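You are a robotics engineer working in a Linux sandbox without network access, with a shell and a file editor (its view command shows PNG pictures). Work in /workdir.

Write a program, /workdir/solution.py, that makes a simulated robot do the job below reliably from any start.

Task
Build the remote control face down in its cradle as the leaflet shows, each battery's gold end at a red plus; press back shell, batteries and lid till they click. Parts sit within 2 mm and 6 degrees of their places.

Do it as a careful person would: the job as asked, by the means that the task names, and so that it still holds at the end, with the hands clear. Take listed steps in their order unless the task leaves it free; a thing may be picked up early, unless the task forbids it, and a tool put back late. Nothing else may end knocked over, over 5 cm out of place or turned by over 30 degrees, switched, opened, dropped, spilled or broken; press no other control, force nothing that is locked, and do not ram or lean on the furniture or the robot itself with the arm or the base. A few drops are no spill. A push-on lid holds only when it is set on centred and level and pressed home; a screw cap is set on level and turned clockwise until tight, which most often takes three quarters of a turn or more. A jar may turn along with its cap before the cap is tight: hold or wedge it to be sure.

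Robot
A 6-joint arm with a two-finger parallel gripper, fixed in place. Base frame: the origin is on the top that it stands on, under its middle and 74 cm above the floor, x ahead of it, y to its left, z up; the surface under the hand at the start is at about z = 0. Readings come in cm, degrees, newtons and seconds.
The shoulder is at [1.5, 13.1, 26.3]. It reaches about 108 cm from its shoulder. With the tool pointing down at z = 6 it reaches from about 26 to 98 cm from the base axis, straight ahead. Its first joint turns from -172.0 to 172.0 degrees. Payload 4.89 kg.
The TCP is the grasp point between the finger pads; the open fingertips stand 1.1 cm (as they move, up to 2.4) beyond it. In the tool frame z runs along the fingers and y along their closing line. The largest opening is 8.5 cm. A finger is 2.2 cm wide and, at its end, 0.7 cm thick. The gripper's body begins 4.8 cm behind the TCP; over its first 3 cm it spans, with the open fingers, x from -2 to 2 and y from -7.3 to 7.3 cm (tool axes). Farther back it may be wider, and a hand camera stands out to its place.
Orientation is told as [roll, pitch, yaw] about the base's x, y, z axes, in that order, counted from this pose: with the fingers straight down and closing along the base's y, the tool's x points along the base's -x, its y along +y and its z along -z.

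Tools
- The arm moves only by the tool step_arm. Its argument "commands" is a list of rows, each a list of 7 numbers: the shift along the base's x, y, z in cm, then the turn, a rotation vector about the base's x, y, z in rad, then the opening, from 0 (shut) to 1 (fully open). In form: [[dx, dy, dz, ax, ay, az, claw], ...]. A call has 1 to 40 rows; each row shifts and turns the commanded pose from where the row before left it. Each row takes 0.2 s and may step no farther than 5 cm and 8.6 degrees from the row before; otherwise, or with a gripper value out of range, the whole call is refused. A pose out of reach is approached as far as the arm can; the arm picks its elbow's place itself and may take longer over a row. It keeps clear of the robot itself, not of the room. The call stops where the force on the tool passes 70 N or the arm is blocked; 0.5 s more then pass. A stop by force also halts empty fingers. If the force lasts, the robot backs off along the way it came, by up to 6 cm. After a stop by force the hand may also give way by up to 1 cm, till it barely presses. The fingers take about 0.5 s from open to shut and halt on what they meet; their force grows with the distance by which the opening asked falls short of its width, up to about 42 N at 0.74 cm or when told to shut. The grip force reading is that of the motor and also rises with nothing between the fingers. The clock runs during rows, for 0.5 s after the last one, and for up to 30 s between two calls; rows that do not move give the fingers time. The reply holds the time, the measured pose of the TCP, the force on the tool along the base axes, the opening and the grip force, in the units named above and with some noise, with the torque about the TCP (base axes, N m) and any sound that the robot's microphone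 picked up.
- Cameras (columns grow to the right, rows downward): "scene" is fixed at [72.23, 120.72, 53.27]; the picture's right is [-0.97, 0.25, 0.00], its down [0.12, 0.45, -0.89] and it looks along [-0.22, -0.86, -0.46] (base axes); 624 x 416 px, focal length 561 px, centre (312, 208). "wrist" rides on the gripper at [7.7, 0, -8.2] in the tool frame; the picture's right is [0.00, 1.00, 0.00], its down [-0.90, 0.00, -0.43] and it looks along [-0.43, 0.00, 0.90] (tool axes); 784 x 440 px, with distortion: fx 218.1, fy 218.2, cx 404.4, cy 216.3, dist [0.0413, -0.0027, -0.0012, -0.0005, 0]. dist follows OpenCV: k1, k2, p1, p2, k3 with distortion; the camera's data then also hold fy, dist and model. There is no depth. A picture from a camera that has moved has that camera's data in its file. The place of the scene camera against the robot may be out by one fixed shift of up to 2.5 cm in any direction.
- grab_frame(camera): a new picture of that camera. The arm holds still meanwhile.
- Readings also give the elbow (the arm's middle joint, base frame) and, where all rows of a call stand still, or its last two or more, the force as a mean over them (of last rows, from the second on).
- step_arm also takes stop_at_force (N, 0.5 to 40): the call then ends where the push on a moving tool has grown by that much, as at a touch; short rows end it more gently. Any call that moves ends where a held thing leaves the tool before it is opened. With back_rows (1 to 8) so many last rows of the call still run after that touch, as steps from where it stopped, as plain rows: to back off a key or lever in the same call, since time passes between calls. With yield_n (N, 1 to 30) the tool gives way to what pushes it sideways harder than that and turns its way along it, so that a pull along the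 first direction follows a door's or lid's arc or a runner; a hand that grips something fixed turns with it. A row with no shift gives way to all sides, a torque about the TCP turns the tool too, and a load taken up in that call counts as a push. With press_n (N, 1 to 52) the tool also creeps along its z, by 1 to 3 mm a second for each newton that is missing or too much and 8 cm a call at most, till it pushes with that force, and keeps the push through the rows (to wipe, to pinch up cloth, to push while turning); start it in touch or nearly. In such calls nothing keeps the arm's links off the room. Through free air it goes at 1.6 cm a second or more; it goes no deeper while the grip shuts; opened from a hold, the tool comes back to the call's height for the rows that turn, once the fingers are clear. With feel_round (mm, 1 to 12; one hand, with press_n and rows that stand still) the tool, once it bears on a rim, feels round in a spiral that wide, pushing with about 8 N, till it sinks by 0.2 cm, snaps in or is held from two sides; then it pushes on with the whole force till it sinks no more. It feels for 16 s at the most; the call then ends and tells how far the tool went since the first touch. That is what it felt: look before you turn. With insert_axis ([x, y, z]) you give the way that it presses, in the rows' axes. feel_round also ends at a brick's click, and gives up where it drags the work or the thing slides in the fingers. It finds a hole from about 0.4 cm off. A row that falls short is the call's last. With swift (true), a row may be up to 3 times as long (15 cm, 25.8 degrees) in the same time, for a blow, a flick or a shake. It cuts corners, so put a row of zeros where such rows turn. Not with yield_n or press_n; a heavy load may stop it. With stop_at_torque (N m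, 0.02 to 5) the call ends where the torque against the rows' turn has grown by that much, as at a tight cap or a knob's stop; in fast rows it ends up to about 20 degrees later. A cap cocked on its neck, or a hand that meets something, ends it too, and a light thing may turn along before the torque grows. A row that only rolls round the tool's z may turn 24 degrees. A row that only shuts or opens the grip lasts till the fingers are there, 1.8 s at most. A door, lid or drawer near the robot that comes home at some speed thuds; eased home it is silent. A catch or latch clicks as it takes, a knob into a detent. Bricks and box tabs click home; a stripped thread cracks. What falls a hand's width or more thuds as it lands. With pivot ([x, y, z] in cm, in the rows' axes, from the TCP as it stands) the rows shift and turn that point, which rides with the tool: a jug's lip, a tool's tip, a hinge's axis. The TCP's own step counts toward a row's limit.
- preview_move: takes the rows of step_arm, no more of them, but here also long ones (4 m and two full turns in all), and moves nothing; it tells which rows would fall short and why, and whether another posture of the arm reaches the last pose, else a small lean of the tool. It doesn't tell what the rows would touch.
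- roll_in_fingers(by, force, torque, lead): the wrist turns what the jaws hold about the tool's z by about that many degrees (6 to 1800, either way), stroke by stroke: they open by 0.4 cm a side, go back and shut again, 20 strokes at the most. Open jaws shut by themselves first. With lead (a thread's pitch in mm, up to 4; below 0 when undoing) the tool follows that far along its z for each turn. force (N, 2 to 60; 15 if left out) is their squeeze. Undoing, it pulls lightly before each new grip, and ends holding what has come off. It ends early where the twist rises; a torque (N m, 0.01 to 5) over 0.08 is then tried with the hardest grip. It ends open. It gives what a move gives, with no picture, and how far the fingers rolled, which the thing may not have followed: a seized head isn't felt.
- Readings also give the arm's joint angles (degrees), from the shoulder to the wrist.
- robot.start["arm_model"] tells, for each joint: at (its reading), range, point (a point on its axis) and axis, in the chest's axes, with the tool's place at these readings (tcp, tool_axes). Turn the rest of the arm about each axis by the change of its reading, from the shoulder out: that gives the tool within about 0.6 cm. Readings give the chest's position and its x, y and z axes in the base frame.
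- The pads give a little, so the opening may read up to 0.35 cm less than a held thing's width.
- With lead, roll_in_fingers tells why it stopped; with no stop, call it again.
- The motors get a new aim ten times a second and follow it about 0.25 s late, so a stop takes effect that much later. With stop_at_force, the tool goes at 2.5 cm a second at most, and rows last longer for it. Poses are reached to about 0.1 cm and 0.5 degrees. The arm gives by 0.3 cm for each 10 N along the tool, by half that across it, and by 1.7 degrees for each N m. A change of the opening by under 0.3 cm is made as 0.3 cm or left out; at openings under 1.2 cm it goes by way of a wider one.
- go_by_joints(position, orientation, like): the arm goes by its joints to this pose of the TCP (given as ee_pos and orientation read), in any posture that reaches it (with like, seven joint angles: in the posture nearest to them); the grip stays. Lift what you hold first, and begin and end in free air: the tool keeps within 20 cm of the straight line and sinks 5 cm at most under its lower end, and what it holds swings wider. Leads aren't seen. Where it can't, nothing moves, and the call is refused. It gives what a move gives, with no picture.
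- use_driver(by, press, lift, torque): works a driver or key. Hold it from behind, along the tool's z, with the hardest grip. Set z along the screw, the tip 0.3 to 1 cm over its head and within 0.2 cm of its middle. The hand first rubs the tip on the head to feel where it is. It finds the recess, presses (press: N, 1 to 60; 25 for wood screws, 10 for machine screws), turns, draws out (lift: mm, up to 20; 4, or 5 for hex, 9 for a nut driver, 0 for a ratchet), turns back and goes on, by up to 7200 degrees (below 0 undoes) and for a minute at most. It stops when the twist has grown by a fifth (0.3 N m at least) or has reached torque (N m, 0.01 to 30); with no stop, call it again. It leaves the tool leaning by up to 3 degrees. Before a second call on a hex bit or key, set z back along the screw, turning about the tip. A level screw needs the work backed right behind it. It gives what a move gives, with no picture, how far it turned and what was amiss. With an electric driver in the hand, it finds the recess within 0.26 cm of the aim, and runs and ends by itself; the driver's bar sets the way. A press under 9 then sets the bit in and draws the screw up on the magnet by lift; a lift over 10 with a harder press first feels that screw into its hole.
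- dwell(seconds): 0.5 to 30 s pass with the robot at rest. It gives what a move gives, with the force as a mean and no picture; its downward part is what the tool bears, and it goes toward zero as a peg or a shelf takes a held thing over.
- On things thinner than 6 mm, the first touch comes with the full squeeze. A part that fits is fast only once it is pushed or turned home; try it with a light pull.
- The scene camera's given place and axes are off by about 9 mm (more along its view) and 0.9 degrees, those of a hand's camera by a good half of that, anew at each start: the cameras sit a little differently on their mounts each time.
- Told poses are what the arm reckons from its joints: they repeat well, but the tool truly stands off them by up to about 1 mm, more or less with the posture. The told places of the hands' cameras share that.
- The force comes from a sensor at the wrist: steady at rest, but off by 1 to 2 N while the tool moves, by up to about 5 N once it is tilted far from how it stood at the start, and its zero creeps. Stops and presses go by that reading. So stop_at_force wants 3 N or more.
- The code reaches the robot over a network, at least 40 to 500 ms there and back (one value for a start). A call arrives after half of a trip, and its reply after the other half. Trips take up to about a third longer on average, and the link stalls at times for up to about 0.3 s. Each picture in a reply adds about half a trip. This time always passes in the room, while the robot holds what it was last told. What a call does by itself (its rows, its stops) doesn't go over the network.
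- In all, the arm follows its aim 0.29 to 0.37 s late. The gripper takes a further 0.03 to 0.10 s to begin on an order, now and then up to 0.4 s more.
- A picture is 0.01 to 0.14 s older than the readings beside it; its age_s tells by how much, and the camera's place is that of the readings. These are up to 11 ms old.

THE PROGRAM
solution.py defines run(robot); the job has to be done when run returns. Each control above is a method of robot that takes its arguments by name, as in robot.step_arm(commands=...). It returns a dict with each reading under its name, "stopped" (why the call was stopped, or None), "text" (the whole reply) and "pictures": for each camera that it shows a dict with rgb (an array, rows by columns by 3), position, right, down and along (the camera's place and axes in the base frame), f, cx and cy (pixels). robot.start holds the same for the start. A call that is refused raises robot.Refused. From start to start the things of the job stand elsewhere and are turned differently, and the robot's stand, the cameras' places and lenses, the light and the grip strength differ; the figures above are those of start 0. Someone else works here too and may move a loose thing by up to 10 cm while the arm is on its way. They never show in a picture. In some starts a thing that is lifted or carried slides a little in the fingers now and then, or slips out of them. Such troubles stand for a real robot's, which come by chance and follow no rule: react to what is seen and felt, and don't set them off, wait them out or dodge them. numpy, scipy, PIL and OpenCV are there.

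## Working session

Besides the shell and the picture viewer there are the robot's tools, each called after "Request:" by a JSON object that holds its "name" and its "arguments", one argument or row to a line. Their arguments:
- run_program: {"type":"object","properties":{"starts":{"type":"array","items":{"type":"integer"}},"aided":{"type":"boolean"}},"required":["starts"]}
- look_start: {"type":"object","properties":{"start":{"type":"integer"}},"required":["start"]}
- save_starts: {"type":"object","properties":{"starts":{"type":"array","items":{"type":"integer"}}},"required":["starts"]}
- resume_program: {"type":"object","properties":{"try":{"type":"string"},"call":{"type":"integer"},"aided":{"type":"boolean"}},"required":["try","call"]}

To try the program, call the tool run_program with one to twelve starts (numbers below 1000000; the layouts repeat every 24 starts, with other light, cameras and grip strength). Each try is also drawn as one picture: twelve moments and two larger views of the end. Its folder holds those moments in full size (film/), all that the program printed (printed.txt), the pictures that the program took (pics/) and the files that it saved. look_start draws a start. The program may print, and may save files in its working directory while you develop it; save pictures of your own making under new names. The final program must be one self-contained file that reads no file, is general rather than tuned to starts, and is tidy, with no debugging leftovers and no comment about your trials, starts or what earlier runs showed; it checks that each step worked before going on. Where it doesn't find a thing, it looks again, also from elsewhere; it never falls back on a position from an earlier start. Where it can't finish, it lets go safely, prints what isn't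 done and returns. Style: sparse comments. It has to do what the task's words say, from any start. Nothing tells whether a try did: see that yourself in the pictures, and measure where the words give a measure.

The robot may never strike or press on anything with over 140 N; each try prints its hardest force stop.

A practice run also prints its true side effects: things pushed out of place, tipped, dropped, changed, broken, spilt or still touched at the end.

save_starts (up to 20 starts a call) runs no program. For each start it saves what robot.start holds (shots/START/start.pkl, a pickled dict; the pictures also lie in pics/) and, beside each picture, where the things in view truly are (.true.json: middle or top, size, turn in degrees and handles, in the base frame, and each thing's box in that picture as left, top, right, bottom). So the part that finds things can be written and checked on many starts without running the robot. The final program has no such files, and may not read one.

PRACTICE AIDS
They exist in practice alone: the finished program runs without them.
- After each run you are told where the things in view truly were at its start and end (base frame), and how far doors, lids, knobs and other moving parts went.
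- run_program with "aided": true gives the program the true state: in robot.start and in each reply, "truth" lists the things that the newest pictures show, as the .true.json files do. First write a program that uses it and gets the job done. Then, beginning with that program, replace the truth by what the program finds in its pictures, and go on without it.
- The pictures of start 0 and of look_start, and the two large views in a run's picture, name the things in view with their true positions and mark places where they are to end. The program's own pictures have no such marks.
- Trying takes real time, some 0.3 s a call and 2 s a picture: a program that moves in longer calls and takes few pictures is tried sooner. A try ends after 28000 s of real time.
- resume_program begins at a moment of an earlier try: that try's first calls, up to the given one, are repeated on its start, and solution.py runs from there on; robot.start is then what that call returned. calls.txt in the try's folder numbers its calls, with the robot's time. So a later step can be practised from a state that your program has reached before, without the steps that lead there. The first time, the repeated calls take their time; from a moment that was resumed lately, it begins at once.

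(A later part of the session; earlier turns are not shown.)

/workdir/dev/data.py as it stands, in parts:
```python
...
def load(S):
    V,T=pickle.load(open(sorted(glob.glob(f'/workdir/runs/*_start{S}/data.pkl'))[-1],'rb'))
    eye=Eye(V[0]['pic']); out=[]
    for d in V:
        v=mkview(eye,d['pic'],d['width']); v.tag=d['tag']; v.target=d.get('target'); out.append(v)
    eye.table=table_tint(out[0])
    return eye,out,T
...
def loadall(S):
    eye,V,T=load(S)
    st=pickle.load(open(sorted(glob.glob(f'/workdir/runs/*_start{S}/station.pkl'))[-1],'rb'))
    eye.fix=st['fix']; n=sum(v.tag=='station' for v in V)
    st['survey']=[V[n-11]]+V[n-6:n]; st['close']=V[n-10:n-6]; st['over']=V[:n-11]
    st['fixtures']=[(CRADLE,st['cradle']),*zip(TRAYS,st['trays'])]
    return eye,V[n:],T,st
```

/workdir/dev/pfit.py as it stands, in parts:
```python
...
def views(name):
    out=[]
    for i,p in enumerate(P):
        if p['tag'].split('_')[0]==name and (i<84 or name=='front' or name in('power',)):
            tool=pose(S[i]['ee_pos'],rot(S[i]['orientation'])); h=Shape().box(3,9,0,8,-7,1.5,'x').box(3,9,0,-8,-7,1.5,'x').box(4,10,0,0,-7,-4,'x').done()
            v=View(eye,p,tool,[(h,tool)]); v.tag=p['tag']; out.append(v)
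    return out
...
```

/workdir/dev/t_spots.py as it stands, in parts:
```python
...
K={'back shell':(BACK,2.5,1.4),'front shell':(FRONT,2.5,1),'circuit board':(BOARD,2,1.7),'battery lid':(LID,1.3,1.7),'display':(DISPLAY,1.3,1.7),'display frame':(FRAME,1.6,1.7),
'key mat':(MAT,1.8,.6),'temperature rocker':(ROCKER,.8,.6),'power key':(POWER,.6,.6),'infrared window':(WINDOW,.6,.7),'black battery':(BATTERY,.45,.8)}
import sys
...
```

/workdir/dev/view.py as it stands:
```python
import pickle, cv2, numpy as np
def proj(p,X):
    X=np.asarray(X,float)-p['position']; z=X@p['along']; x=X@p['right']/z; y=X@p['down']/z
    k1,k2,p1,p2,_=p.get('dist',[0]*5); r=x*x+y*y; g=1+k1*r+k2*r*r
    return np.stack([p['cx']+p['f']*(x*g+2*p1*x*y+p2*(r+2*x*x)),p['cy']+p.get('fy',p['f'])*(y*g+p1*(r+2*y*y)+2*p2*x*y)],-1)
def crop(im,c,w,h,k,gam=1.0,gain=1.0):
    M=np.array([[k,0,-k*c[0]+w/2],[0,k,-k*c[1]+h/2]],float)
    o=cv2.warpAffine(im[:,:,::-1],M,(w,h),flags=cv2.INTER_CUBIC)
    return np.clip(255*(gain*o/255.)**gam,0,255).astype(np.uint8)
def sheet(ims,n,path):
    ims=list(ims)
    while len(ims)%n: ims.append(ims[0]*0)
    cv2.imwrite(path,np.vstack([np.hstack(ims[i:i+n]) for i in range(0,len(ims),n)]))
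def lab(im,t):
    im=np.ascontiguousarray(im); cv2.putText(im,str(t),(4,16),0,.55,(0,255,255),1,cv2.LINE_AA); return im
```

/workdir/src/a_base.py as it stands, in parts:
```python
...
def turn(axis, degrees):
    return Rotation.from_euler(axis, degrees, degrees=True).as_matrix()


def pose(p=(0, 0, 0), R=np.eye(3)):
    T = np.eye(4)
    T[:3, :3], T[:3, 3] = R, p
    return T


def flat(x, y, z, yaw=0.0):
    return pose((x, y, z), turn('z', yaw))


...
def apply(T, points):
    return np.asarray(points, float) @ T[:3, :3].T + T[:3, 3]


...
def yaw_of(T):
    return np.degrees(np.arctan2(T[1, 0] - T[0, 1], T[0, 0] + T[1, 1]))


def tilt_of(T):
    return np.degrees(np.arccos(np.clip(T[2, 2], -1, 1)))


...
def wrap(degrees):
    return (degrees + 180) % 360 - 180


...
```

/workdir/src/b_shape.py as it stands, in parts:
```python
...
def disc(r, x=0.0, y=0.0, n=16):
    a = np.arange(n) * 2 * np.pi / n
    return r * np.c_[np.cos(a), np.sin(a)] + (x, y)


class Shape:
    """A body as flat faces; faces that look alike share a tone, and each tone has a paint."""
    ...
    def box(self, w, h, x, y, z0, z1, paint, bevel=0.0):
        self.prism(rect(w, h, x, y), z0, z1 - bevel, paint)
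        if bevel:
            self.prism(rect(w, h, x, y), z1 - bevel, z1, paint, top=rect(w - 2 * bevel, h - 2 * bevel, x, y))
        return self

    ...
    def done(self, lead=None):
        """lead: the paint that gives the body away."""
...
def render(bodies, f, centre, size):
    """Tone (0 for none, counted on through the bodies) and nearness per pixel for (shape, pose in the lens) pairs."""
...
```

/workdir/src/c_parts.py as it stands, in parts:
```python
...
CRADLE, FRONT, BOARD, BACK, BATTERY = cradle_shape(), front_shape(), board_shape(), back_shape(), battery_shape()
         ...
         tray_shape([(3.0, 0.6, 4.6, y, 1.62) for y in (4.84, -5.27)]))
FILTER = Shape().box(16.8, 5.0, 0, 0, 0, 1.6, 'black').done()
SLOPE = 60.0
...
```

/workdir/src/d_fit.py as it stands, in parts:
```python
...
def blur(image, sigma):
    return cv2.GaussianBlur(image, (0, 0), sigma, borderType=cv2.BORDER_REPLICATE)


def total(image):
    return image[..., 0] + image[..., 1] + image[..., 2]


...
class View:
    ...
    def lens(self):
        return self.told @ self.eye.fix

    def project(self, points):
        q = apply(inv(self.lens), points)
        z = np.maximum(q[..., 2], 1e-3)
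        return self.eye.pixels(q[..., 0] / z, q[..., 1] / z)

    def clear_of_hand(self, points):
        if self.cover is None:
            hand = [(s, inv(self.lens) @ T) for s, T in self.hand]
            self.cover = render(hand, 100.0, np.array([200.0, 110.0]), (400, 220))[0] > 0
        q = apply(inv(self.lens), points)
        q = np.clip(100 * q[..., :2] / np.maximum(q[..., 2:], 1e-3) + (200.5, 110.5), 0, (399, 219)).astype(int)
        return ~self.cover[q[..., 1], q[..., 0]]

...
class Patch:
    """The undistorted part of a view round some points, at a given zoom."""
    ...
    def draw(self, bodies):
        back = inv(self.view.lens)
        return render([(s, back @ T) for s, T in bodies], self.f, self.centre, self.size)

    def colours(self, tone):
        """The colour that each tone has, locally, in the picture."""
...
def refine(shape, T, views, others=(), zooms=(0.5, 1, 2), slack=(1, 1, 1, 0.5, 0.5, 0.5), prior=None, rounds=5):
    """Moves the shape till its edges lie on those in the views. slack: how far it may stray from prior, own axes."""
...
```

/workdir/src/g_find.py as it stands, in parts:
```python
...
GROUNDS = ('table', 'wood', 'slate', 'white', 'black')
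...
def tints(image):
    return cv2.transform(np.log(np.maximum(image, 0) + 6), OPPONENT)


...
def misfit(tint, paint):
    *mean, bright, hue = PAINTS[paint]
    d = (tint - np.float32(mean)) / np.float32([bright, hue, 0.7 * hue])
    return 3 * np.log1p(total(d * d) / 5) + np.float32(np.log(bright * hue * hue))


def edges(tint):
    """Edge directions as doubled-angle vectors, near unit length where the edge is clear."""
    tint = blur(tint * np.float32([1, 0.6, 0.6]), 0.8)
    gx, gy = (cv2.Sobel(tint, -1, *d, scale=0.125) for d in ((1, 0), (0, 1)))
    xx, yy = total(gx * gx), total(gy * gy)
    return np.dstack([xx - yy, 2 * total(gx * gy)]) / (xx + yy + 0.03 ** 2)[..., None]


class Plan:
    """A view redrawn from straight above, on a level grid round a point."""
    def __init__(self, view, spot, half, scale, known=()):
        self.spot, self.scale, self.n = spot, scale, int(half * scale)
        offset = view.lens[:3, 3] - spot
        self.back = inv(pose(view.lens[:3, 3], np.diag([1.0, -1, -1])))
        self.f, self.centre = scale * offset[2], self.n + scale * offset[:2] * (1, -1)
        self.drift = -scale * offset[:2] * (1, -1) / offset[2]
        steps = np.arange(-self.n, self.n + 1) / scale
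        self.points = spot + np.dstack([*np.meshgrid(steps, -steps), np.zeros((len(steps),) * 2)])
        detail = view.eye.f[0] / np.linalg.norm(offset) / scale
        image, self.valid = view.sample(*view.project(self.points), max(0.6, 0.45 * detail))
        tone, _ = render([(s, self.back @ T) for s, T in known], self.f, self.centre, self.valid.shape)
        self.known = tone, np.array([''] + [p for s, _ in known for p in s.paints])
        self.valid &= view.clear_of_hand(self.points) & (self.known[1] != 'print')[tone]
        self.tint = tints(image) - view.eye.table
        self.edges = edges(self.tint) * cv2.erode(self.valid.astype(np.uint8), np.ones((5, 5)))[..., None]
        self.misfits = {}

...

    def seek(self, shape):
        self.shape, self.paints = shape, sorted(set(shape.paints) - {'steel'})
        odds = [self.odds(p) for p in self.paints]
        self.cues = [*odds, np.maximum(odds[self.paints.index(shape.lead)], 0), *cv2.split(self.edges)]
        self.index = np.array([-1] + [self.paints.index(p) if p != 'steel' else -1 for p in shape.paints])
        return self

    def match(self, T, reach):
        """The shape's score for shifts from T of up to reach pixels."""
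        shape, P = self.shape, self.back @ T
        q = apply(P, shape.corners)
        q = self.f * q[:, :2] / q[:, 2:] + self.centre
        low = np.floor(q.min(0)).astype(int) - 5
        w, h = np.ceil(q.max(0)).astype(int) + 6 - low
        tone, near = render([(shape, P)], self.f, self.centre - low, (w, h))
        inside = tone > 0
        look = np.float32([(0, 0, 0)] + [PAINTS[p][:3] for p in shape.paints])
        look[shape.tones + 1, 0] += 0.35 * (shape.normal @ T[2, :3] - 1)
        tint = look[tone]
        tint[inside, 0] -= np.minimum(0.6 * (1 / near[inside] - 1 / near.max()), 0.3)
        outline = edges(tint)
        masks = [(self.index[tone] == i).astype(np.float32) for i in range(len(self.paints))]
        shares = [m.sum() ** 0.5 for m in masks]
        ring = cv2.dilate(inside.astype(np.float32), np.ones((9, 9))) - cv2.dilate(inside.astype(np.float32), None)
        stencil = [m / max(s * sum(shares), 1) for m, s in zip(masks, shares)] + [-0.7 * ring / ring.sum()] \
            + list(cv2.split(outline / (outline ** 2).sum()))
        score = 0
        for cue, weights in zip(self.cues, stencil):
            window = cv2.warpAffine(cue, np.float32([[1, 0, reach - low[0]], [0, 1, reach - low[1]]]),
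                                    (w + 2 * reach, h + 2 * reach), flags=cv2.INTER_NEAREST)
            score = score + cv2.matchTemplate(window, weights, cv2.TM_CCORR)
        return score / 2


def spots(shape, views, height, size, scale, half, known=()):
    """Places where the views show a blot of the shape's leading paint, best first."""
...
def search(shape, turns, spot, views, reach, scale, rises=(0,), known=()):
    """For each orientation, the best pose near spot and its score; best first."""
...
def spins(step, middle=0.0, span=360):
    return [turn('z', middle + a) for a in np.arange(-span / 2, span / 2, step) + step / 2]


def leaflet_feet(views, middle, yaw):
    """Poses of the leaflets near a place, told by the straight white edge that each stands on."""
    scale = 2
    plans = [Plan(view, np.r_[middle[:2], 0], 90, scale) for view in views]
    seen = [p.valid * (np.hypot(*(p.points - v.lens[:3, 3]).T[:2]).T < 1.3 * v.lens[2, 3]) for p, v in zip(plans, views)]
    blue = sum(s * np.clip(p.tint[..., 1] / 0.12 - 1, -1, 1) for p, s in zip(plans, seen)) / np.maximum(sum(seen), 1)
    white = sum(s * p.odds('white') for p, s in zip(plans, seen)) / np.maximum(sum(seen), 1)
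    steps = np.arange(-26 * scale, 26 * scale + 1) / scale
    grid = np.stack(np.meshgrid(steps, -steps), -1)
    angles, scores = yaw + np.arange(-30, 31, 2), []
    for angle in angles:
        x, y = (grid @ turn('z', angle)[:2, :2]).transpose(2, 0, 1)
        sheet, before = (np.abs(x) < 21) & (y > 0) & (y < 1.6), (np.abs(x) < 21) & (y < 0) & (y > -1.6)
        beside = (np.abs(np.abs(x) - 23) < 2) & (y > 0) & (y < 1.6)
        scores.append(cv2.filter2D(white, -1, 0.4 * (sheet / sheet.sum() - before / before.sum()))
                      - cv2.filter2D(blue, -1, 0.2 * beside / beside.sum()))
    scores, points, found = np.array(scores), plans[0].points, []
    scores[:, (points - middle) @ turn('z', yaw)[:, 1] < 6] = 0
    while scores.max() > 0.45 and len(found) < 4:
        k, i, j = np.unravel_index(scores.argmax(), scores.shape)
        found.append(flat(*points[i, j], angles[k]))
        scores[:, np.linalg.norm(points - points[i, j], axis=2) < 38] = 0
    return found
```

```bash
cd /workdir && python - <<'E'
p='/workdir/src/g_find.py'; s=open(p).read()
a=s.index("        tone, _ = render([(s, self.back @ T) for s, T in known]"); b=s.index("    def seek(self, shape):")
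s=s[:a]+'''        self.tone, _ = render([(s, self.back @ T) for s, T in known], self.f, self.centre, self.valid.shape)
        self.known = np.array(['table'] + [p for s, _ in known for p in s.paints])
        self.valid &= view.clear_of_hand(self.points) & ~self.expects('print')
        self.tint = tints(image) - view.eye.table
        self.edges = edges(self.tint) * cv2.erode(self.valid.astype(np.uint8), np.ones((5, 5)))[..., None]
        self.grounds = {p: misfit(self.tint, p) for p in GROUNDS}
        for p in GROUNDS[:3] if known else ():
            self.grounds[p] += 3 * ~self.expects(p)

    def expects(self, paint):
        return cv2.dilate((self.known == paint)[self.tone].astype(np.uint8), np.ones((5, 5))) > 0

    def odds(self, paint):
        """From -1 to 1, how much more a pixel looks like the paint than like a background."""
        rival = np.min([m for p, m in self.grounds.items() if p != paint], 0)
        odds = np.tanh(0.4 * (rival - misfit(self.tint, paint))) * self.valid
        return np.where(self.expects(paint), np.minimum(odds, 0), odds).astype(np.float32)

'''+s[b:]
open(p,'w').write(s)
E
cat > src/i_survey.py <<'E'
from h_station import *  # dev


# ---------------------------------------------------------------- finding the parts

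class Part:
    """A loose part: girth is the size of its blot of colour, height that of its middle where it mostly lies."""

    def __init__(self, name, shape, girth, height, twofold=False):
        self.name, self.shape, self.girth, self.height, self.twofold = name, shape, girth, height, twofold
        self.radius = np.linalg.norm(shape.high - shape.middle)
        self.pose, self.score, self.seated = None, 0.0, False

    @property
    def middle(self):
        return apply(self.pose, self.shape.middle)

    def turns(self, middle=0.0, span=360):
        step = np.clip(28 / self.radius, 3, 15)
        return spins(step, middle, min(span, 180) if self.twofold else span)


def all_parts():
    return {p.name: p for p in (
        Part('circuit board', BOARD, 2.0, 2.0), Part('back shell', BACK, 2.5, 0.8), Part('front shell', FRONT, 2.5, 1.2),
        Part('battery lid', LID, 1.3, 1.7), Part('display', DISPLAY, 1.3, 1.7),
        Part('display frame', FRAME, 1.7, 1.7, True), Part('key mat', MAT, 1.8, 0.7),
        Part('rocker', ROCKER, 0.8, 0.7, True), Part('power key', POWER, 0.6, 0.7, True),
        Part('infrared window', WINDOW, 0.6, 0.8, True), Part('first battery', BATTERY, 0.45, 0.9),
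        Part('second battery', BATTERY, 0.45, 0.9))}


def best_views(views, point, radius, count):
    """The views that show a place most clearly."""
    points = point + np.c_[np.vstack([disc(radius, n=6), (0, 0)]), np.zeros(7)]

    def merit(view):
        u, v = view.project(points)
        h, w = view.rgb.shape[:2]
        shown = np.mean((u > 3) & (u < w - 4) & (v > 3) & (v < h - 4) & view.clear_of_hand(points))
        offset = view.lens[:3, 3] - point
        return shown ** 3 * offset[2] / (offset @ offset)

    ranked = sorted(views, key=merit, reverse=True)[:count]
    return [v for v in ranked if merit(v) > 0.4 * merit(ranked[0])]


def sight(part, views, cradle, known):
    """Scores and rough poses for a part from views far off, best first."""
    found = []
    places = [p for p in spots(part.shape, views, part.height, part.girth, 4, 32, known)
              if (np.abs(apply(inv(cradle), p)[:2] - (-3, -8)) < (50, 34)).all()]
    for spot in places[:6]:
        reach = 1.2 + 0.7 * part.radius
        shown = best_views(views, spot, part.radius, 3)
        if shown:
            scale = np.clip(20 / part.radius, 4, 8)
            found.append(search(part.shape, part.turns(), spot, shown, reach, scale, (-0.4, 0, 0.5, 1), known)[0])
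    return sorted(found, key=lambda f: -f[0])
E
cat > dev/t_sight.py <<'E'
from data import *
from i_survey import *
import sys
TN={'rocker':'temperature rocker','first battery':'black battery','second battery':'black battery'}
for S in map(int,sys.argv[1:]):
    eye,V,T,st=loadall(S); known=st['fixtures']+[(LEAFLET,L) for L in st['leaflets']]; out=[]; t0=time.time()
    parts=all_parts()
    for n,p in parts.items():
        f=sight(p,st['survey'],st['cradle'],known)
        if not f: out.append(n+':NONE'); continue
        p.score,p.pose=f[0]; known.append((p.shape,p.pose))
        t=min([t for t in T if t['name']==TN.get(n,n)],key=lambda t:np.linalg.norm(p.middle-t['centre']))
        d=np.linalg.norm((p.middle-t['centre'])[:2]); dy=wrap(yaw_of(p.pose)-t['yaw']) if 'ttery' not in n or 'lid' in n else 0
        if p.twofold: dy=wrap(2*dy)/2
        o=[s for s,P in f[1:] if np.linalg.norm(apply(P,p.shape.middle)-p.middle)>2]
        out.append('%s %.2f/%.2f'%(n.split()[-1][:3] if 'shell' not in n else n[:3],p.score,max(o+[0]))+(' !%.1f,%.0f'%(d,dy) if d>.8 or abs(dy)>15 else ''))
    print(S,'|'.join(out).replace('0.','.'),'%.0fs'%(time.time()-t0),flush=True)
E
export OMP_NUM_THREADS=1 OPENBLAS_NUM_THREADS=1; cd dev; (python t_sight.py $(seq 24 35) > ../tmp/o1 2>&1 &  python t_sight.py $(seq 36 47) > ../tmp/o2 2>&1; wait); cat ../tmp/o1 ../tmp/o2
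```

```text
24 boa .79/.00|bac .85/.48|fro .90/.00|lid .80/.40|dis .77/.30|fra .45/.42 !58.0,5|mat .52/.04|roc .46/.21|key .69/.52|win .65/.23|bat .45/.40|bat .40/.19 20s
25 boa .78/.00|bac .71/.46|fro .71/.17|lid .82/.36|dis .73/.25|fra .41/.39 !34.1,-69|mat .23/.00|roc .49/.21|key .67/.59|win .49/.26|bat .55/.33|bat .33/.13 15s
26 boa .81/.00|bac .74/.31|fro .60/.24|lid .84/.40|dis .28/.25 !4.2,5|fra .50/.44 !57.4,9|mat .30/.00|roc .31/.22|key .59/.57|win .59/.26|bat .49/.38|bat .38/.17 21s
27 boa .79/.00|bac .70/.42|fro .46/.00|lid .78/.33|dis .66/.19|fra .44/.42 !59.8,3|mat .33/.09|roc .43/.22|key .66/.52|win .50/.26|bat .45/.35|bat .35/.12 17s
28 boa .78/.00|bac .73/.46|fro .89/.00|lid .78/.35|dis .76/.25|fra .50/.43 !58.6,5|mat .33/.07|roc .48/.00|key .58/.43 !25.6,-68|win .58/.28|bat .54/.54|bat .54/.18 17s
29 boa .82/.00|bac .89/.36|fro .78/.06|lid .78/.38|dis .73/.17|fra .51/.44 !58.7,1|mat .51/.00|roc .46/.19|key .71/.57|win .58/.27|bat .37/.28|bat .28/.15 17s
30 boa .79/.00|bac .65/.46|fro .50/.03 !1.0,0|lid .76/.39|dis .73/.34|fra .46/.41 !58.6,5|mat .52/.00|roc .51/.20|key .67/.57|win .49/.27|bat .39/.34|bat .34/.10 16s
31 boa .82/.00|bac .88/.46|fro .88/.05|lid .74/.42|dis .71/.26|fra .47/.42 !58.6,5|mat .55/.00|roc .53/.00|key .63/.15|win .67/.24|bat .51/.51|bat .51/.21 16s
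32 boa .72/.00|bac .52/.00|fro .57/.25|lid .76/.34|dis .74/.24|fra .46/.40 !58.1,-0|mat .44/.00|roc .48/.00|key .61/.53|win .57/.19|bat .48/.35|bat .35/.16 15s
33 boa .78/.00|bac .68/.40|fro .77/.00|lid .76/.36|dis .72/.23|fra .47/.40 !58.1,10|mat .52/.09|roc .46/.00|key .57/.53 !18.7,-6|win .65/.23|bat .49/.48|bat .48/.23 19s
34 boa .76/.00|bac .48/.46 !4.5,-90|fro .37/.00 !4.6,-91|lid .76/.39|dis .73/.25|fra .48/.43 !58.1,14|mat .36/.08|roc .38/.20|key .56/.50 !15.5,64|win .55/.23|bat .46/.44|bat .44/.11 17s
35 boa .76/.00|bac .63/.16|fro .56/.20 !1.1,2|lid .78/.42|dis .73/.30|fra .50/.45 !57.7,2|mat .24/.09|roc .57/.22|key .65/.53|win .55/.27|bat .37/.32|bat .32/.18 17s
36 boa .78/.00|bac .87/.40|fro .74/.00|lid .77/.40|dis .76/.32|fra .48/.42 !58.6,5|mat .45/.00|roc .55/.00|key .72/.57|win .60/.26|bat .58/.44|bat .44/.18 19s
37 boa .84/.00|bac .84/.37|fro .75/.07|lid .81/.39|dis .71/.22|fra .50/.44 !56.8,7|mat .47/.00|roc .19/.17 !31.2,3|key .74/.51|win .40/.25|bat .54/.50|bat .50/.39 18s
38 boa .80/.00|bac .76/.45|fro .78/.00|lid .75/.41|dis .73/.32|fra .50/.41 !58.9,5|mat .35/.05|roc .51/.22|key .67/.05|win .23/.21 !51.0,10|bat .50/.46|bat .46/.03 17s
39 boa .80/.00|bac .85/.48|fro .90/.23|lid .84/.35|dis .78/.33|fra .48/.42 !58.5,4|mat .47/.00|roc .45/.00|key .72/.56|win .57/.25|bat .56/.44|bat .44/.14 18s
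40 boa .80/.00|bac .75/.44|fro .91/.26|lid .81/.38|dis .75/.22|fra .47/.41 !57.9,1|mat .46/.00|roc .57/.22|key .65/.53|win .64/.23|bat .45/.44|bat .44/.15 18s
41 boa .78/.00|bac .84/.42|fro .80/.05|lid .78/.40|dis .73/.29|fra .45/.42 !58.4,1|mat .48/.00|roc .56/.23|key .62/.53|win .52/.23|bat .43/.43|bat .43/.15 16s
42 boa .80/.00|bac .82/.41|fro .68/.21|lid .82/.40|dis .60/.33|fra .44/.44 !35.5,-71|mat .52/.09|roc .47/.22|key .73/.57|win .71/.34|bat .64/.37|bat .37/.22 17s
43 boa .84/.00|bac .86/.39|fro .77/.21|lid .78/.36|dis .74/.23|fra .46/.42 !58.4,3|mat .42/.00|roc .22/.21|key .56/.56 !14.5,62|win .57/.26|bat .57/.49|bat .49/.18 18s
44 boa .77/.00|bac .73/.45|fro .59/.26|lid .76/.40|dis .74/.30|fra .48/.40 !57.8,4|mat .51/.05|roc .49/.22|key .68/.54|win .56/.25|bat .45/.18|bat .18/.12 !2.7,0 16s
45 boa .79/.00|bac .77/.39|fro .76/.37|lid .76/.40|dis .71/.33|fra .52/.39 !58.6,3|mat .34/.04|roc .53/.00|key .73/.60|win .65/.26|bat .49/.36|bat .36/.24 17s
46 boa .82/.00|bac .67/.24|fro .43/.14 !1.2,-0|lid .78/.37|dis .71/.33|fra .48/.44 !6.4,-1|mat .49/.00|roc .54/.00|key .71/.49|win .70/.28|bat .46/.43|bat .43/.23 16s
47 boa .78/.00|bac .66/.41|fro .75/.21|lid .78/.41|dis .73/.24|fra .50/.42 !6.0,14|mat .38/.12|roc .51/.21|key .58/.57 !16.8,60|win .50/.27|bat .41/.33|bat .33/.13 19s
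```

```bash
cd /workdir && ls src dev
cat > dev/t_fp.py <<'E'
from data import *
from i_survey import *
import sys
ims=[]
for S,n in ((28,'power key'),(33,'power key'),(43,'power key'),(24,'display frame'),(46,'display frame'),(26,'display'),(37,'rocker'),(38,'infrared window'),(34,'back shell')):
    eye,V,T,st=loadall(S); known=st['fixtures']+[(LEAFLET,L) for L in st['leaflets']]
    p=all_parts()[n]; f=sight(p,st['survey'],st['cradle'],known)
    t=[t for t in T if t['name'].endswith(n)][0]
    for P,s in ((f[0][1],f[0][0]),(flat(*t['centre'],t['yaw'])@pose(-p.shape.middle),0)):
        c=apply(P,p.shape.middle); v=best_views(st['survey'],c,p.radius,1)[0]
        ims.append(lab(crop(v.rgb,np.array(v.project(c)),260,220,min(6,18/p.radius),.8,1.2),'%d %s %.2f'%(S,n,s)))
sheet(ims,6,'/workdir/tmp/a.png')
E
export OMP_NUM_THREADS=1 OPENBLAS_NUM_THREADS=1; cd dev; python t_fp.py
```

```text
dev:
__pycache__
ba.py
ba2.py
basic.py
collect.py
data.py
fing.py
meas.py
models0.py
pfit.py
t_sight.py
t_spots.py
view.py

src:
__pycache__
a_base.py
b_shape.py
c_parts.py
d_fit.py
e_arm.py
f_world.py
g_find.py
h_station.py
i_survey.py
```

View /workdir/tmp/a.png

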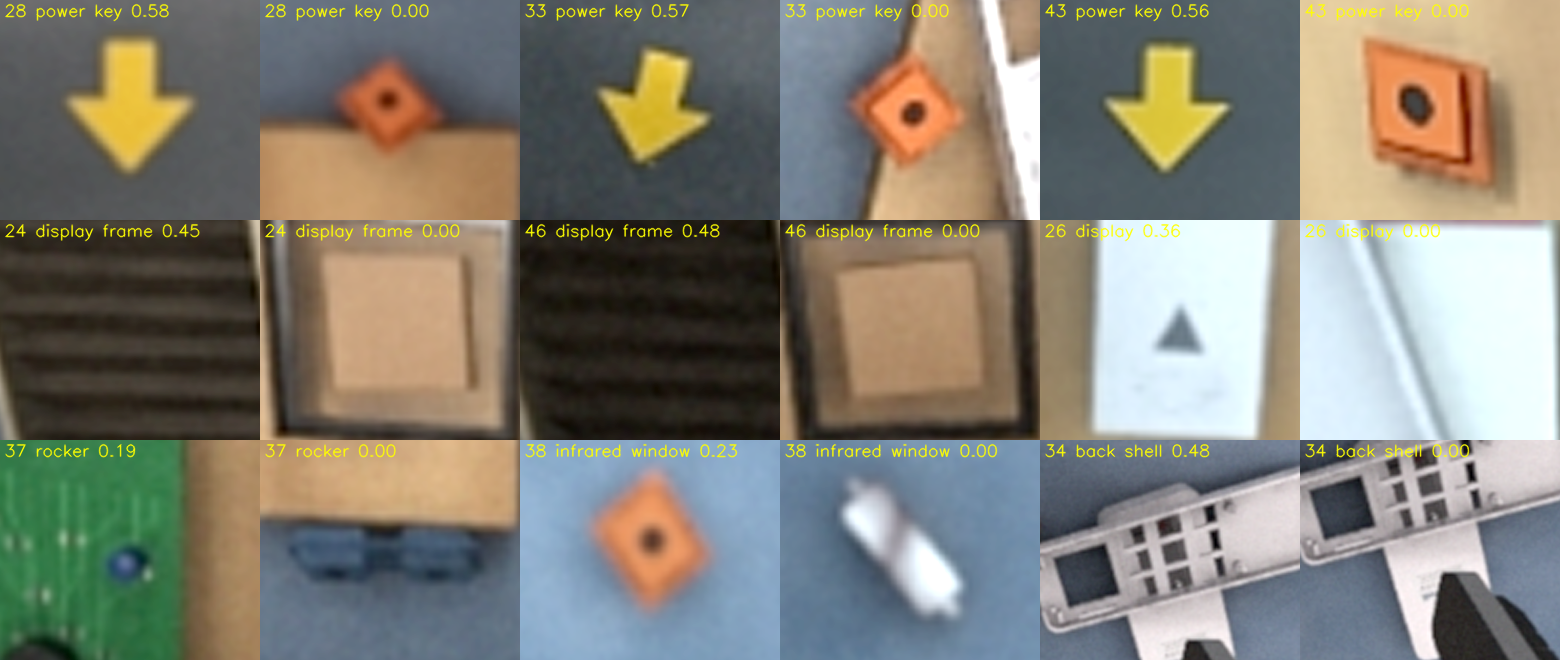

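```bash
cd /workdir && python - <<'E'
p='/workdir/src/g_find.py'; s=open(p).read()
a=s.index("        self.grounds = {p: misfit(self.tint, p) for p in GROUNDS}"); b=s.index("    def expects(self, paint):")
s=s[:a]+'''        self.grounds = {p: misfit(self.tint, p) for p in GROUNDS}
        if known:
            for p in set(self.known[np.unique(self.tone)]) - {'white', 'black', 'print'} | set(GROUNDS[:3]):
                self.grounds[p] = misfit(self.tint, p) + (3 if p in GROUNDS else 30) * ~self.expects(p)

'''+s[b:]
s=s.replace("""        odds = np.tanh(0.4 * (rival - misfit(self.tint, paint))) * self.valid
""","""        odds = np.tanh(0.4 * (rival - misfit(self.tint, paint))) * self.valid
        if paint == 'ruby':
            odds = np.maximum(odds, 0.7 * self.odds('white'))  # it glares
""")
s=s.replace("[-0.7 * ring / ring.sum()]","[-0.9 * ring / ring.sum()]")
open(p,'w').write(s)
p='/workdir/src/c_parts.py'; s=open(p).read()
s=s.replace("FILTER = Shape().box(16.8, 5.0, 0, 0, 0, 1.6, 'black').done()","FILTER = Shape().box(5.0, 16.8, 0, 0, 0, 1.6, 'black').done()")
open(p,'w').write(s)
p='/workdir/src/i_survey.py'; s=open(p).read()
s=s.replace("""        Part('circuit board', BOARD, 2.0, 2.0), Part('back shell', BACK, 2.5, 0.8), Part('front shell', FRONT, 2.5, 1.2),
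""","""        Part('filter', FILTER, 2.5, 0.8, True), Part('circuit board', BOARD, 2.0, 2.0),
        Part('front shell', FRONT, 2.5, 1.2), Part('back shell', BACK, 2.5, 0.8),
""")
open(p,'w').write(s)
p='/workdir/dev/t_sight.py'; s=open(p).read()
s=s.replace("TN={","TN={'filter':'clogged filter',").replace("""        t=min([t for t in T""","""        if n=='filter': out.append('%.2f %s'%(p.score,pp(inv(st['cradle'])@p.pose))); continue
        t=min([t for t in T""").replace("        out.append('%s %.2f/%.2f'","        if p.score<.35 or p.score<max(o+[0])+.12 and n!='first battery' or d>.8 or abs(dy)>15: out.append('%s %.2f/%.2f'")
open(p,'w').write(s)
E
export OMP_NUM_THREADS=1 OPENBLAS_NUM_THREADS=1; cd dev; (python t_sight.py $(seq 24 35) > ../tmp/o1 2>&1 &  python t_sight.py $(seq 36 47) > ../tmp/o2 2>&1; wait); cat ../tmp/o1 ../tmp/o2
```

```text
24 .63 (36.22 -1.25 -.05 y179.8 t.1)|fra .23/.17 19s
25 .69 (36.30 -1.30 .09 y-179.6 t.1)|fra .21/.20 !63.8,-79|mat .23/.00|bat .33/.00 17s
26 .62 (36.64 -1.05 -.38 y-179.7 t.1)|fro .62/.59 !18.3,173|bac .30/.27 !18.2,5|dis .26/.25 !4.1,5|mat .30/.00|roc .31/.00 20s
27 .60 (36.31 -1.15 -.29 y179.6 t.1)|fra .21/.16 !75.4,50|mat .33/.08|bat .35/.00 17s
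28 .63 (36.29 -1.20 .01 y-179.9 t.1)|fra .22/.17 !75.4,53|mat .33/.07|key .43/.15 !.1,38 17s
29 .57 (36.77 -.99 -.27 y-179.6 t.2)|fro .77/.66|fra .23/.15 !66.2,-46|bat .28/.00 18s
30 .59 (36.74 -1.03 -.35 y-179.6 t.1)|fro .60/.54 !8.1,-147|bac .35/.01 !7.6,-36|fra .21/.04 !7.6,-42|bat .34/.00 16s
31 .61 (36.45 -.99 -.26 y179.9 t.1)|fra .25/.18 !64.5,-42 17s
32 .65 (36.28 -1.18 .03 y-179.7 t.0)|fra .26/.14 !68.2,-47 18s
33 .62 (36.26 -1.23 .15 y18.0 t.1)|fra .20/.17 !36.6,10 21s
34 .66 (36.59 -1.24 -.43 y179.7 t.2)|fra .25/.16 !64.1,-33 20s
35 .62 (36.50 -1.05 -.36 y179.9 t.1)|fro .66/.20 !.9,2|fra .33/.20|mat .24/.08|bat .32/.00 21s
36 .63 (36.34 -.99 .09 y-179.7 t.0)|fra .18/.15 !69.0,53 18s
37 .65 (36.68 -1.14 -.43 y179.9 t.2)|fro .75/.65|fra .25/.19|roc .17/.00 18s
38 .66 (36.12 -.71 .59 y-179.1 t.7)|fra .25/.15|mat .35/.05 17s
39 .56 (36.20 -1.33 .11 y-179.7 t.2)|fra .14/.00 !32.7,89 17s
40 .57 (36.53 -1.19 -.35 y-179.7 t.0)|fra .32/.13 16s
41 .64 (36.60 -1.08 -.41 y-179.9 t.2)|fra .26/.13 18s
42 .80 (36.41 -1.15 -.06 y-179.7 t.2)|fro .67/.65|fra .20/.16 !67.3,52 19s
43 .79 (36.65 -1.05 -.42 y-179.7 t.1)|fro .77/.69|fra .21/.19 !66.2,51|roc .22/.00 19s
44 .60 (36.31 -1.17 .01 y-179.6 t.1)|fro .64/.59 !6.3,-107|bac .33/.00 !5.9,-75|fra .27/.25|bat .12/.00 18s
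45 .64 (36.46 -1.02 .00 y-179.5 t.1)|fra .28/.13|mat .34/.04 19s
46 .66 (36.78 -.84 -.40 y-179.5 t.0)|fro .60/.51 !1.2,-0|fra .19/.18 !73.0,37 19s
47 .65 (36.19 -1.22 .03 y179.9 t.1)|fra .17/.16 !31.4,-81|bat .33/.00 20s
```

```bash
cd /workdir/dev && export OMP_NUM_THREADS=1 OPENBLAS_NUM_THREADS=1; cat > t_fp.py <<'E'
from data import *
from i_survey import *
ims=[]
for S,n in ((24,'display frame'),(39,'display frame'),(47,'display frame'),(25,'key mat'),(44,'first battery')):
    eye,V,T,st=loadall(S); known=st['fixtures']+[(LEAFLET,L) for L in st['leaflets']]
    p=all_parts()[n]
    t=[t for t in T if t['name'].endswith(n.split()[-1])][-1]
    P=flat(*t['centre'],t['yaw'])@pose(-p.shape.middle); c=apply(P,p.shape.middle)
    for v in best_views(st['survey'],c,p.radius,2)+[v for v in V if v.tag==t['name'] and np.allclose(v.target,t['centre'])][:1]:
        pl=Plan(v,c,4,8,known).seek(p.shape)
        ims.append(lab(crop(v.rgb,np.array(v.project(c)),250,250,250/8/(218/np.linalg.norm(v.lens[:3,3]-c)),.8,1.2),'%d %s %.2f'%(S,n[-7:],pl.match(P,3).max())))
        o=cv2.resize(pl.odds(p.shape.lead),(250,250),interpolation=cv2.INTER_NEAREST); ims.append(np.dstack([(127+127*o).astype(np.uint8)]*3))
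sheet(ims,6,'/workdir/tmp/a.png')
E
python t_fp.py
```

```text
(no output)
```

View /workdir/tmp/a.png

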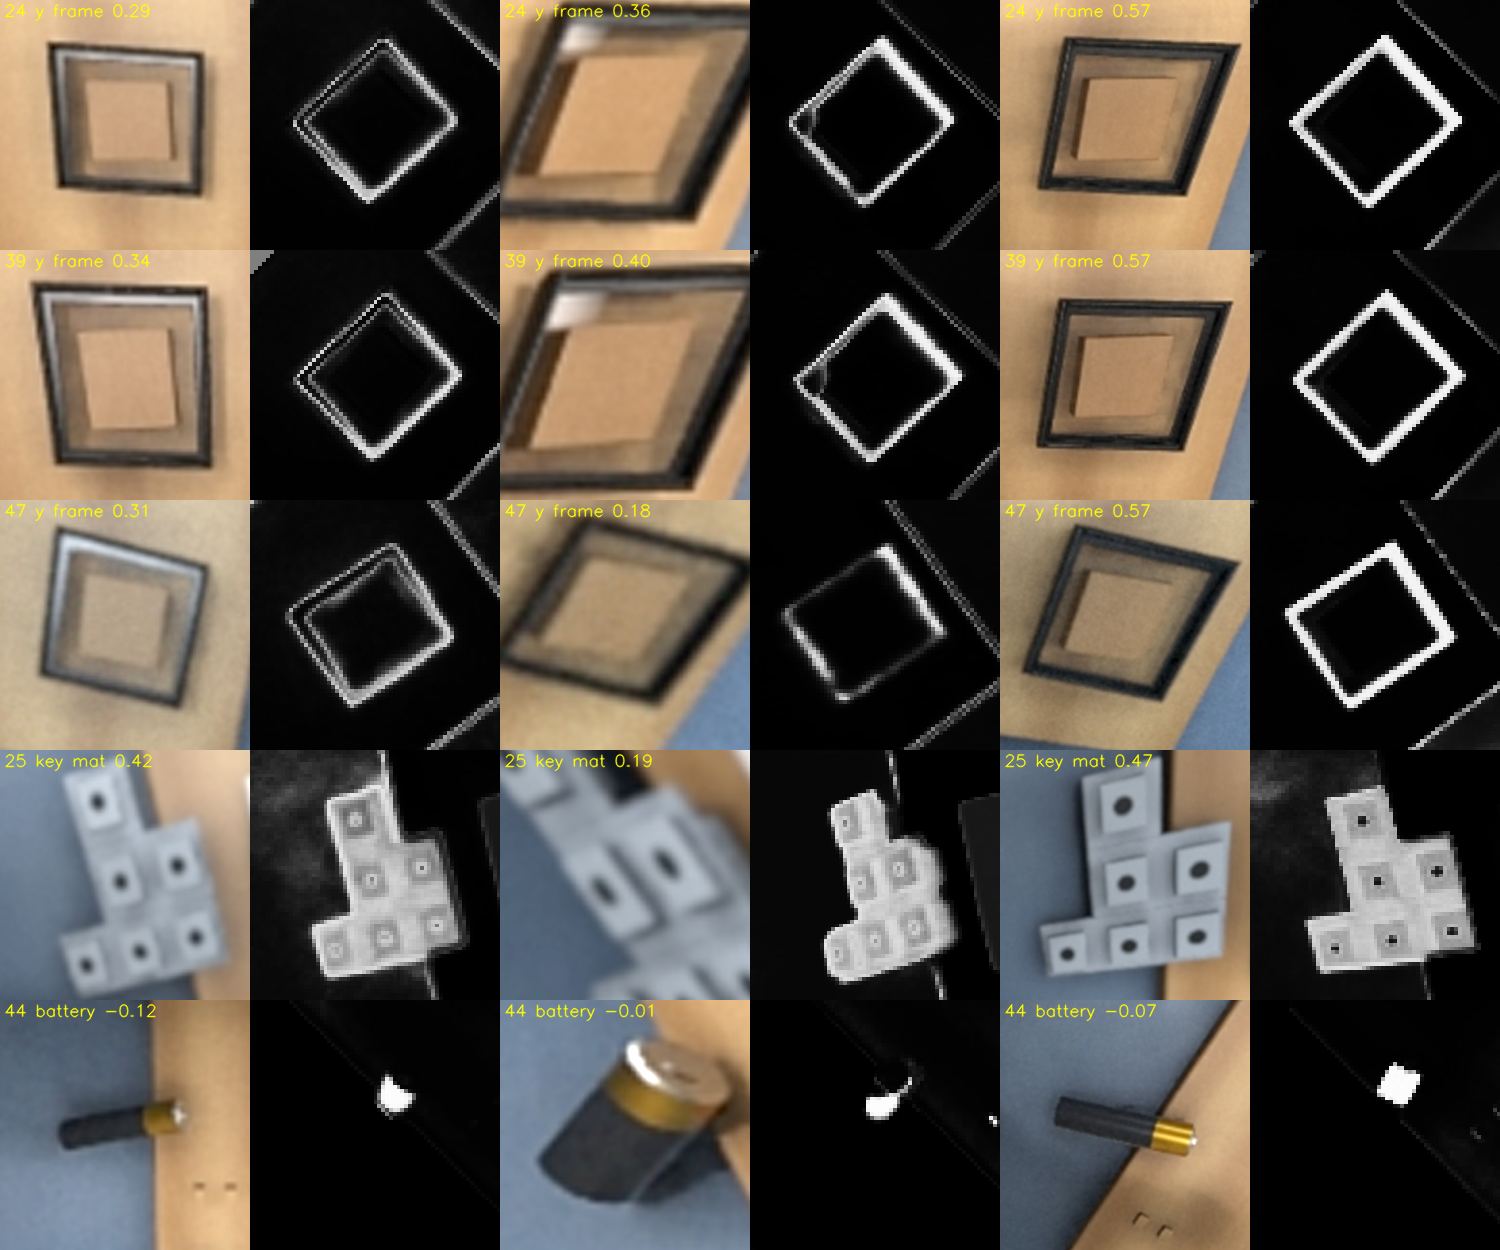

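```bash
cd /workdir && python - <<'E'
p='/workdir/src/g_find.py'; s=open(p).read()
s=s.replace("""        ring = cv2.dilate(inside.astype(np.float32), np.ones((9, 9))) - cv2.dilate(inside.astype(np.float32), None)
        stencil = [m / max(s * sum(shares), 1) for m, s in zip(masks, shares)] + [-0.9 * ring / ring.sum()] \\
            + list(cv2.split(outline / (outline ** 2).sum()))
""","""        grown = cv2.dilate(inside.astype(np.float32), None)
        hull = cv2.fillConvexPoly(0 * grown, cv2.convexHull(cv2.findNonZero(grown)), 1)
        ring, holes = cv2.dilate(hull, np.ones((7, 7))) - hull, hull - grown
        stencil = [m / max(s * sum(shares), 1) for m, s in zip(masks, shares)] \\
            + [-0.7 * ring / ring.sum() - 0.5 * holes / (holes.sum() + 0.03 * hull.sum())] \\
            + list(cv2.split(outline / (outline ** 2).sum()))
""")
open(p,'w').write(s)
p='/workdir/src/i_survey.py'; s=open(p).read()
a=s.index("class Part:"); b=s.index("def best_views")
s=s[:a]+'''class Part:
    """A loose part. girth: size of its blot of colour; height: of its middle, mostly; tips: how it may lie tilted."""

    def __init__(self, name, shape, girth, height, twofold=False, tips=(), pedestal=None):
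        self.name, self.shape, self.girth, self.height, self.twofold = name, shape, girth, height, twofold
        self.tips, self.pedestal = [turn('xy', t) for t in tips], pedestal
        self.radius = np.linalg.norm(shape.high - shape.middle)
        self.pose, self.score, self.seated = None, 0.0, False

    @property
    def middle(self):
        return apply(self.pose, self.shape.middle)

    def turns(self, rests=()):
        step = np.clip(28 / self.radius, 3, 15)
        return spins(step, 0, 180 if self.twofold else 360) + [S @ R for R in rests for S in spins(step)]


def all_parts():
    rolls = [(0, a) for a in (90, 180, 30, 60, 120, 150)]
    pitches = [(a, 0) for a in (90, 30, 60, 135)]
    tilts = [(x, y) for x, y in ((12, 0), (-12, 0), (0, 15), (0, -15), (0, 30), (0, -30))]
    return {p.name: p for p in (
        Part('filter', FILTER, 2.5, 0.8, True),
        Part('circuit board', BOARD, 2.0, 2.0, pedestal=(0, -5.14, 3.0)),
        Part('battery lid', LID, 1.3, 1.7, pedestal=(0, 5.0, 5.74)),
        Part('front shell', FRONT, 2.5, 1.2, tips=tilts),
        Part('back shell', BACK, 2.5, 0.8),
        Part('display', DISPLAY, 1.3, 1.7, pedestal=(1, -5.16, -2.05)),
        Part('display frame', FRAME, 1.7, 1.7, True, pedestal=(1, -5.16, 5.44)),
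        Part('key mat', MAT, 1.8, 0.7, tips=tilts),
        Part('rocker', ROCKER, 0.8, 0.7, True, rolls + [(20, 0)]),
        Part('power key', POWER, 0.6, 0.7, True, rolls + pitches + [(30, 30), (30, -30)]),
        Part('infrared window', WINDOW, 0.6, 0.8, True, pitches + [(180, 0), (0, 25)]),
        *(Part(f'{n} battery', BATTERY, 0.45, 0.9, tips=[(a, 0) for a in (-35, -18, 18, 35)]) for n in ('first', 'second')))}


'''+s[b:s.index("def sight")]+'''def sight(part, views, cradle, trays, known):
    """Scores and rough poses for a part from views far off, best first."""
    places = [(p, 0) for p in spots(part.shape, views, part.height, part.girth, 4, 32, known)
              if (np.abs(apply(inv(cradle), p)[:2] - (-3, -8)) < (50, 34)).all()][:6]
    if part.pedestal:
        places.append((apply(trays[part.pedestal[0]], (*part.pedestal[1:], part.height)), 0.15))
    found = []
    for spot, bonus in places:
        shown = best_views(views, spot, part.radius, 3)
        if shown:
            turns = part.turns(part.tips[:1] if part.radius < 2.5 else ())
            score, T = search(part.shape, turns, spot, shown, 1.2 + 0.7 * part.radius,
                              np.clip(30 / part.radius, 4, 8), (-0.4, 0, 0.5, 1), known)[0]
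            found.append((score + bonus, T))
    return sorted(found, key=lambda f: -f[0])


def likeness(shape, T, views, known):
    """How well the views bear a pose out: about 0 for nothing there, 0.4 to 0.9 for the real thing."""
    middle, half = apply(T, shape.middle), np.linalg.norm(shape.high - shape.middle) + 1.5
    return np.mean([Plan(v, middle, half, 12, known).seek(shape).match(T, 0)[0, 0] for v in views])


def unexplained(shape, poses, views, others):
    """For each of some rival poses, how much of the pictures it leaves unexplained."""
    points = np.vstack([apply(T, shape.corners) for T in poses])
    rests = np.zeros(len(poses))
    for view in views:
        patch = Patch(view, points, 2 if np.ptp(points, axis=0).max() < 8 else 1, 6)
        for i, T in enumerate(poses):
            rest = patch.image - blur(patch.colours(patch.draw([(shape, T), *others])[0]), patch.sigma)
            rests[i] += np.log1p(total(rest * rest)[patch.inner] / 60).mean()
    return rests / len(views)


def pin_down(part, spot, views, known, reach=1.5):
    """Score and exact pose of a part that lies near a spot, from close views."""
    shape, scale = part.shape, np.clip(36 / part.radius, 4, 12)
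    others = [(s, T) for s, T in known
              if np.linalg.norm(apply(T, s.middle) - spot) < part.radius + 2 + np.linalg.norm(s.high - s.middle)]
    rough = []
    for _, T in search(shape, part.turns(part.tips), spot, views, reach, scale, np.arange(-0.9, 1.3, 0.3), known):
        if all(gap(T, Q)[1] > 28 for Q in rough):
            rough.append(T)
        if len(rough) == (5 if part.radius < 2.5 else 2):
            break
    zooms = (0.3, 0.6, 1) if part.radius > 5 else (0.6, 1.2, 2)
    poses = [refine(shape, T, views, others, zooms) for T in rough]
    scores = np.array([likeness(shape, T, views, known) for T in poses])
    rests = unexplained(shape, poses, views, others)
    best = np.argmax(scores - rests / rests.min())
    part.rivals = list(zip(scores, rests, poses))  # dev
    return scores[best], poses[best]
'''
open(p,'w').write(s)
p='/workdir/dev/t_sight.py'; s=open(p).read()
s=s.replace("st['cradle'],known)","st['cradle'],st['trays'],known)").replace("out.append('%.2f %s'%(p.score,pp(inv(st['cradle'])@p.pose))); continue","continue")
s=s.replace("    print(S,","    pickle.dump({n:p.pose for n,p in parts.items()},open(f'/workdir/tmp/sight{S}.pkl','wb'))\n    print(S,")
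open(p,'w').write(s)
E
export OMP_NUM_THREADS=1 OPENBLAS_NUM_THREADS=1; cd dev; (python t_sight.py $(seq 24 35) > ../tmp/o1 2>&1 &  python t_sight.py $(seq 36 47) > ../tmp/o2 2>&1; wait); cat ../tmp/o1 ../tmp/o2
```

```text
24  23s
25 mat .24/.00|bat .32/.00 24s
26 fro .59/.57|mat .32/.00|roc .31/.00 24s
27 mat .33/.07|bat .35/.00 20s
28 key .61/.42 !.1,-22 21s
29 fra .33/.15|bat .28/.00 21s
30 fro .53/.50 !8.1,-147|bac .35/.01 !7.6,-36|fra .35/.12|bat .34/.00 19s
31  22s
32  19s
33 key .55/.27 !.2,-22 24s
34 key .49/.45 22s
35 fro .64/.19 !.9,2|mat .30/.06|bat .32/.00 24s
36  22s
37  24s
38 mat .33/.06 19s
39  20s
40  21s
41  20s
42 fro .67/.60 22s
43 key .57/.43 !.1,48 22s
44 fro .57/.54 !6.3,-107|bac .33/.00 !5.9,-75|bat .12/.00 20s
45  23s
46 fro .59/.44 !1.2,-0 22s
47 fra .29/.15|bat .33/.00 22s
```

```bash
cd /workdir && cat > dev/t_pin.py <<'E'
from data import *
from i_survey import *
import sys
TN={'filter':'clogged filter','rocker':'temperature rocker','first battery':'black battery','second battery':'black battery'}
only=sys.argv[1].split(',')
for S in map(int,sys.argv[2:]):
    eye,V,T,st=loadall(S); base=st['fixtures']+[(LEAFLET,L) for L in st['leaflets']]; out=[]; t0=time.time()
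    parts=all_parts(); res={}
    for n,P in pickle.load(open(f'/workdir/tmp/sight{S}.pkl','rb')).items(): parts[n].pose=P
    for n,p in parts.items():
        if n=='filter' or p.pose is None or (only!=['all'] and not any(o in n for o in only)): continue
        t=min([t for t in T if t['name']==TN.get(n,n)],key=lambda t:np.linalg.norm(p.middle-t['centre']))
        vs=[v for v in V if v.tag==t['name'] and np.linalg.norm(v.target-t['centre'])<1][:3]
        if not vs: out.append(n+' noviews'); continue
        known=base+[(q.shape,q.pose) for q in parts.values() if q is not p and q.pose is not None and not (n=='front shell' and q.name=='back shell')]
        sc,P=pin_down(p,p.middle,vs,known,8 if 'shell' in n else 1.5); p.pose=P; res[n]=(P,sc,p.rivals,t)
        d=p.middle-t['centre']; bat='ttery' in n and 'lid' not in n
        dy=0 if bat else wrap(yaw_of(P)-t['yaw']); dt=0 if bat else tilt_of(P)-t['tilt']
        if p.twofold: dy=wrap(2*dy)/2
        bad=np.abs(d).max()>.22 or (abs(dy)>2.5 and t['tilt']<20) or abs(dt)>3 or sc<.3
        if bad: out.append('%s %.2f d%s y%.0f t%.0f/%d'%(n,sc,np.round(d,1),dy,tilt_of(P),t['tilt']))
    pickle.dump(res,open(f'/workdir/tmp/pin{S}.pkl','wb'))
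    print(S,' | '.join(out).replace('0.','.'),'%.0fs'%(time.time()-t0),flush=True)
E
export OMP_NUM_THREADS=1 OPENBLAS_NUM_THREADS=1; cd dev; (timeout 570 python t_pin.py all $(seq 24 29) > ../tmp/o1 2>&1 &  timeout 570 python t_pin.py all $(seq 36 41) > ../tmp/o2 2>&1; wait); cat ../tmp/o1 ../tmp/o2
```

```text
24  31s
25  27s
26 rocker .61 d[ .   .  -.2] y-1 t17/18 | power key .80 d[-.  -.1 -.1] y-11 t172/0 27s
27 display frame .63 d[-.1  .  -.2] y1 t1/0 | power key .83 d[-.   .1 -.2] y1 t0/0 | infrared window .70 d[-.1 -.  -.1] y-3 t3/0 29s
28  28s
29  28s
36 rocker .68 d[-.  -.2 -.1] y-1 t0/0 31s
37  27s
38 battery lid .87 d[-.1 -.   .2] y-0 t1/0 27s
39 key mat -.43 d[-1.   1.5 -.9] y153 t30/0 29s
40  29s
41 back shell .85 d[ 4.3 -3.4 -. ] y0 t0/0 | power key .77 d[-.1  .   .1] y-2 t169/0 31s
```

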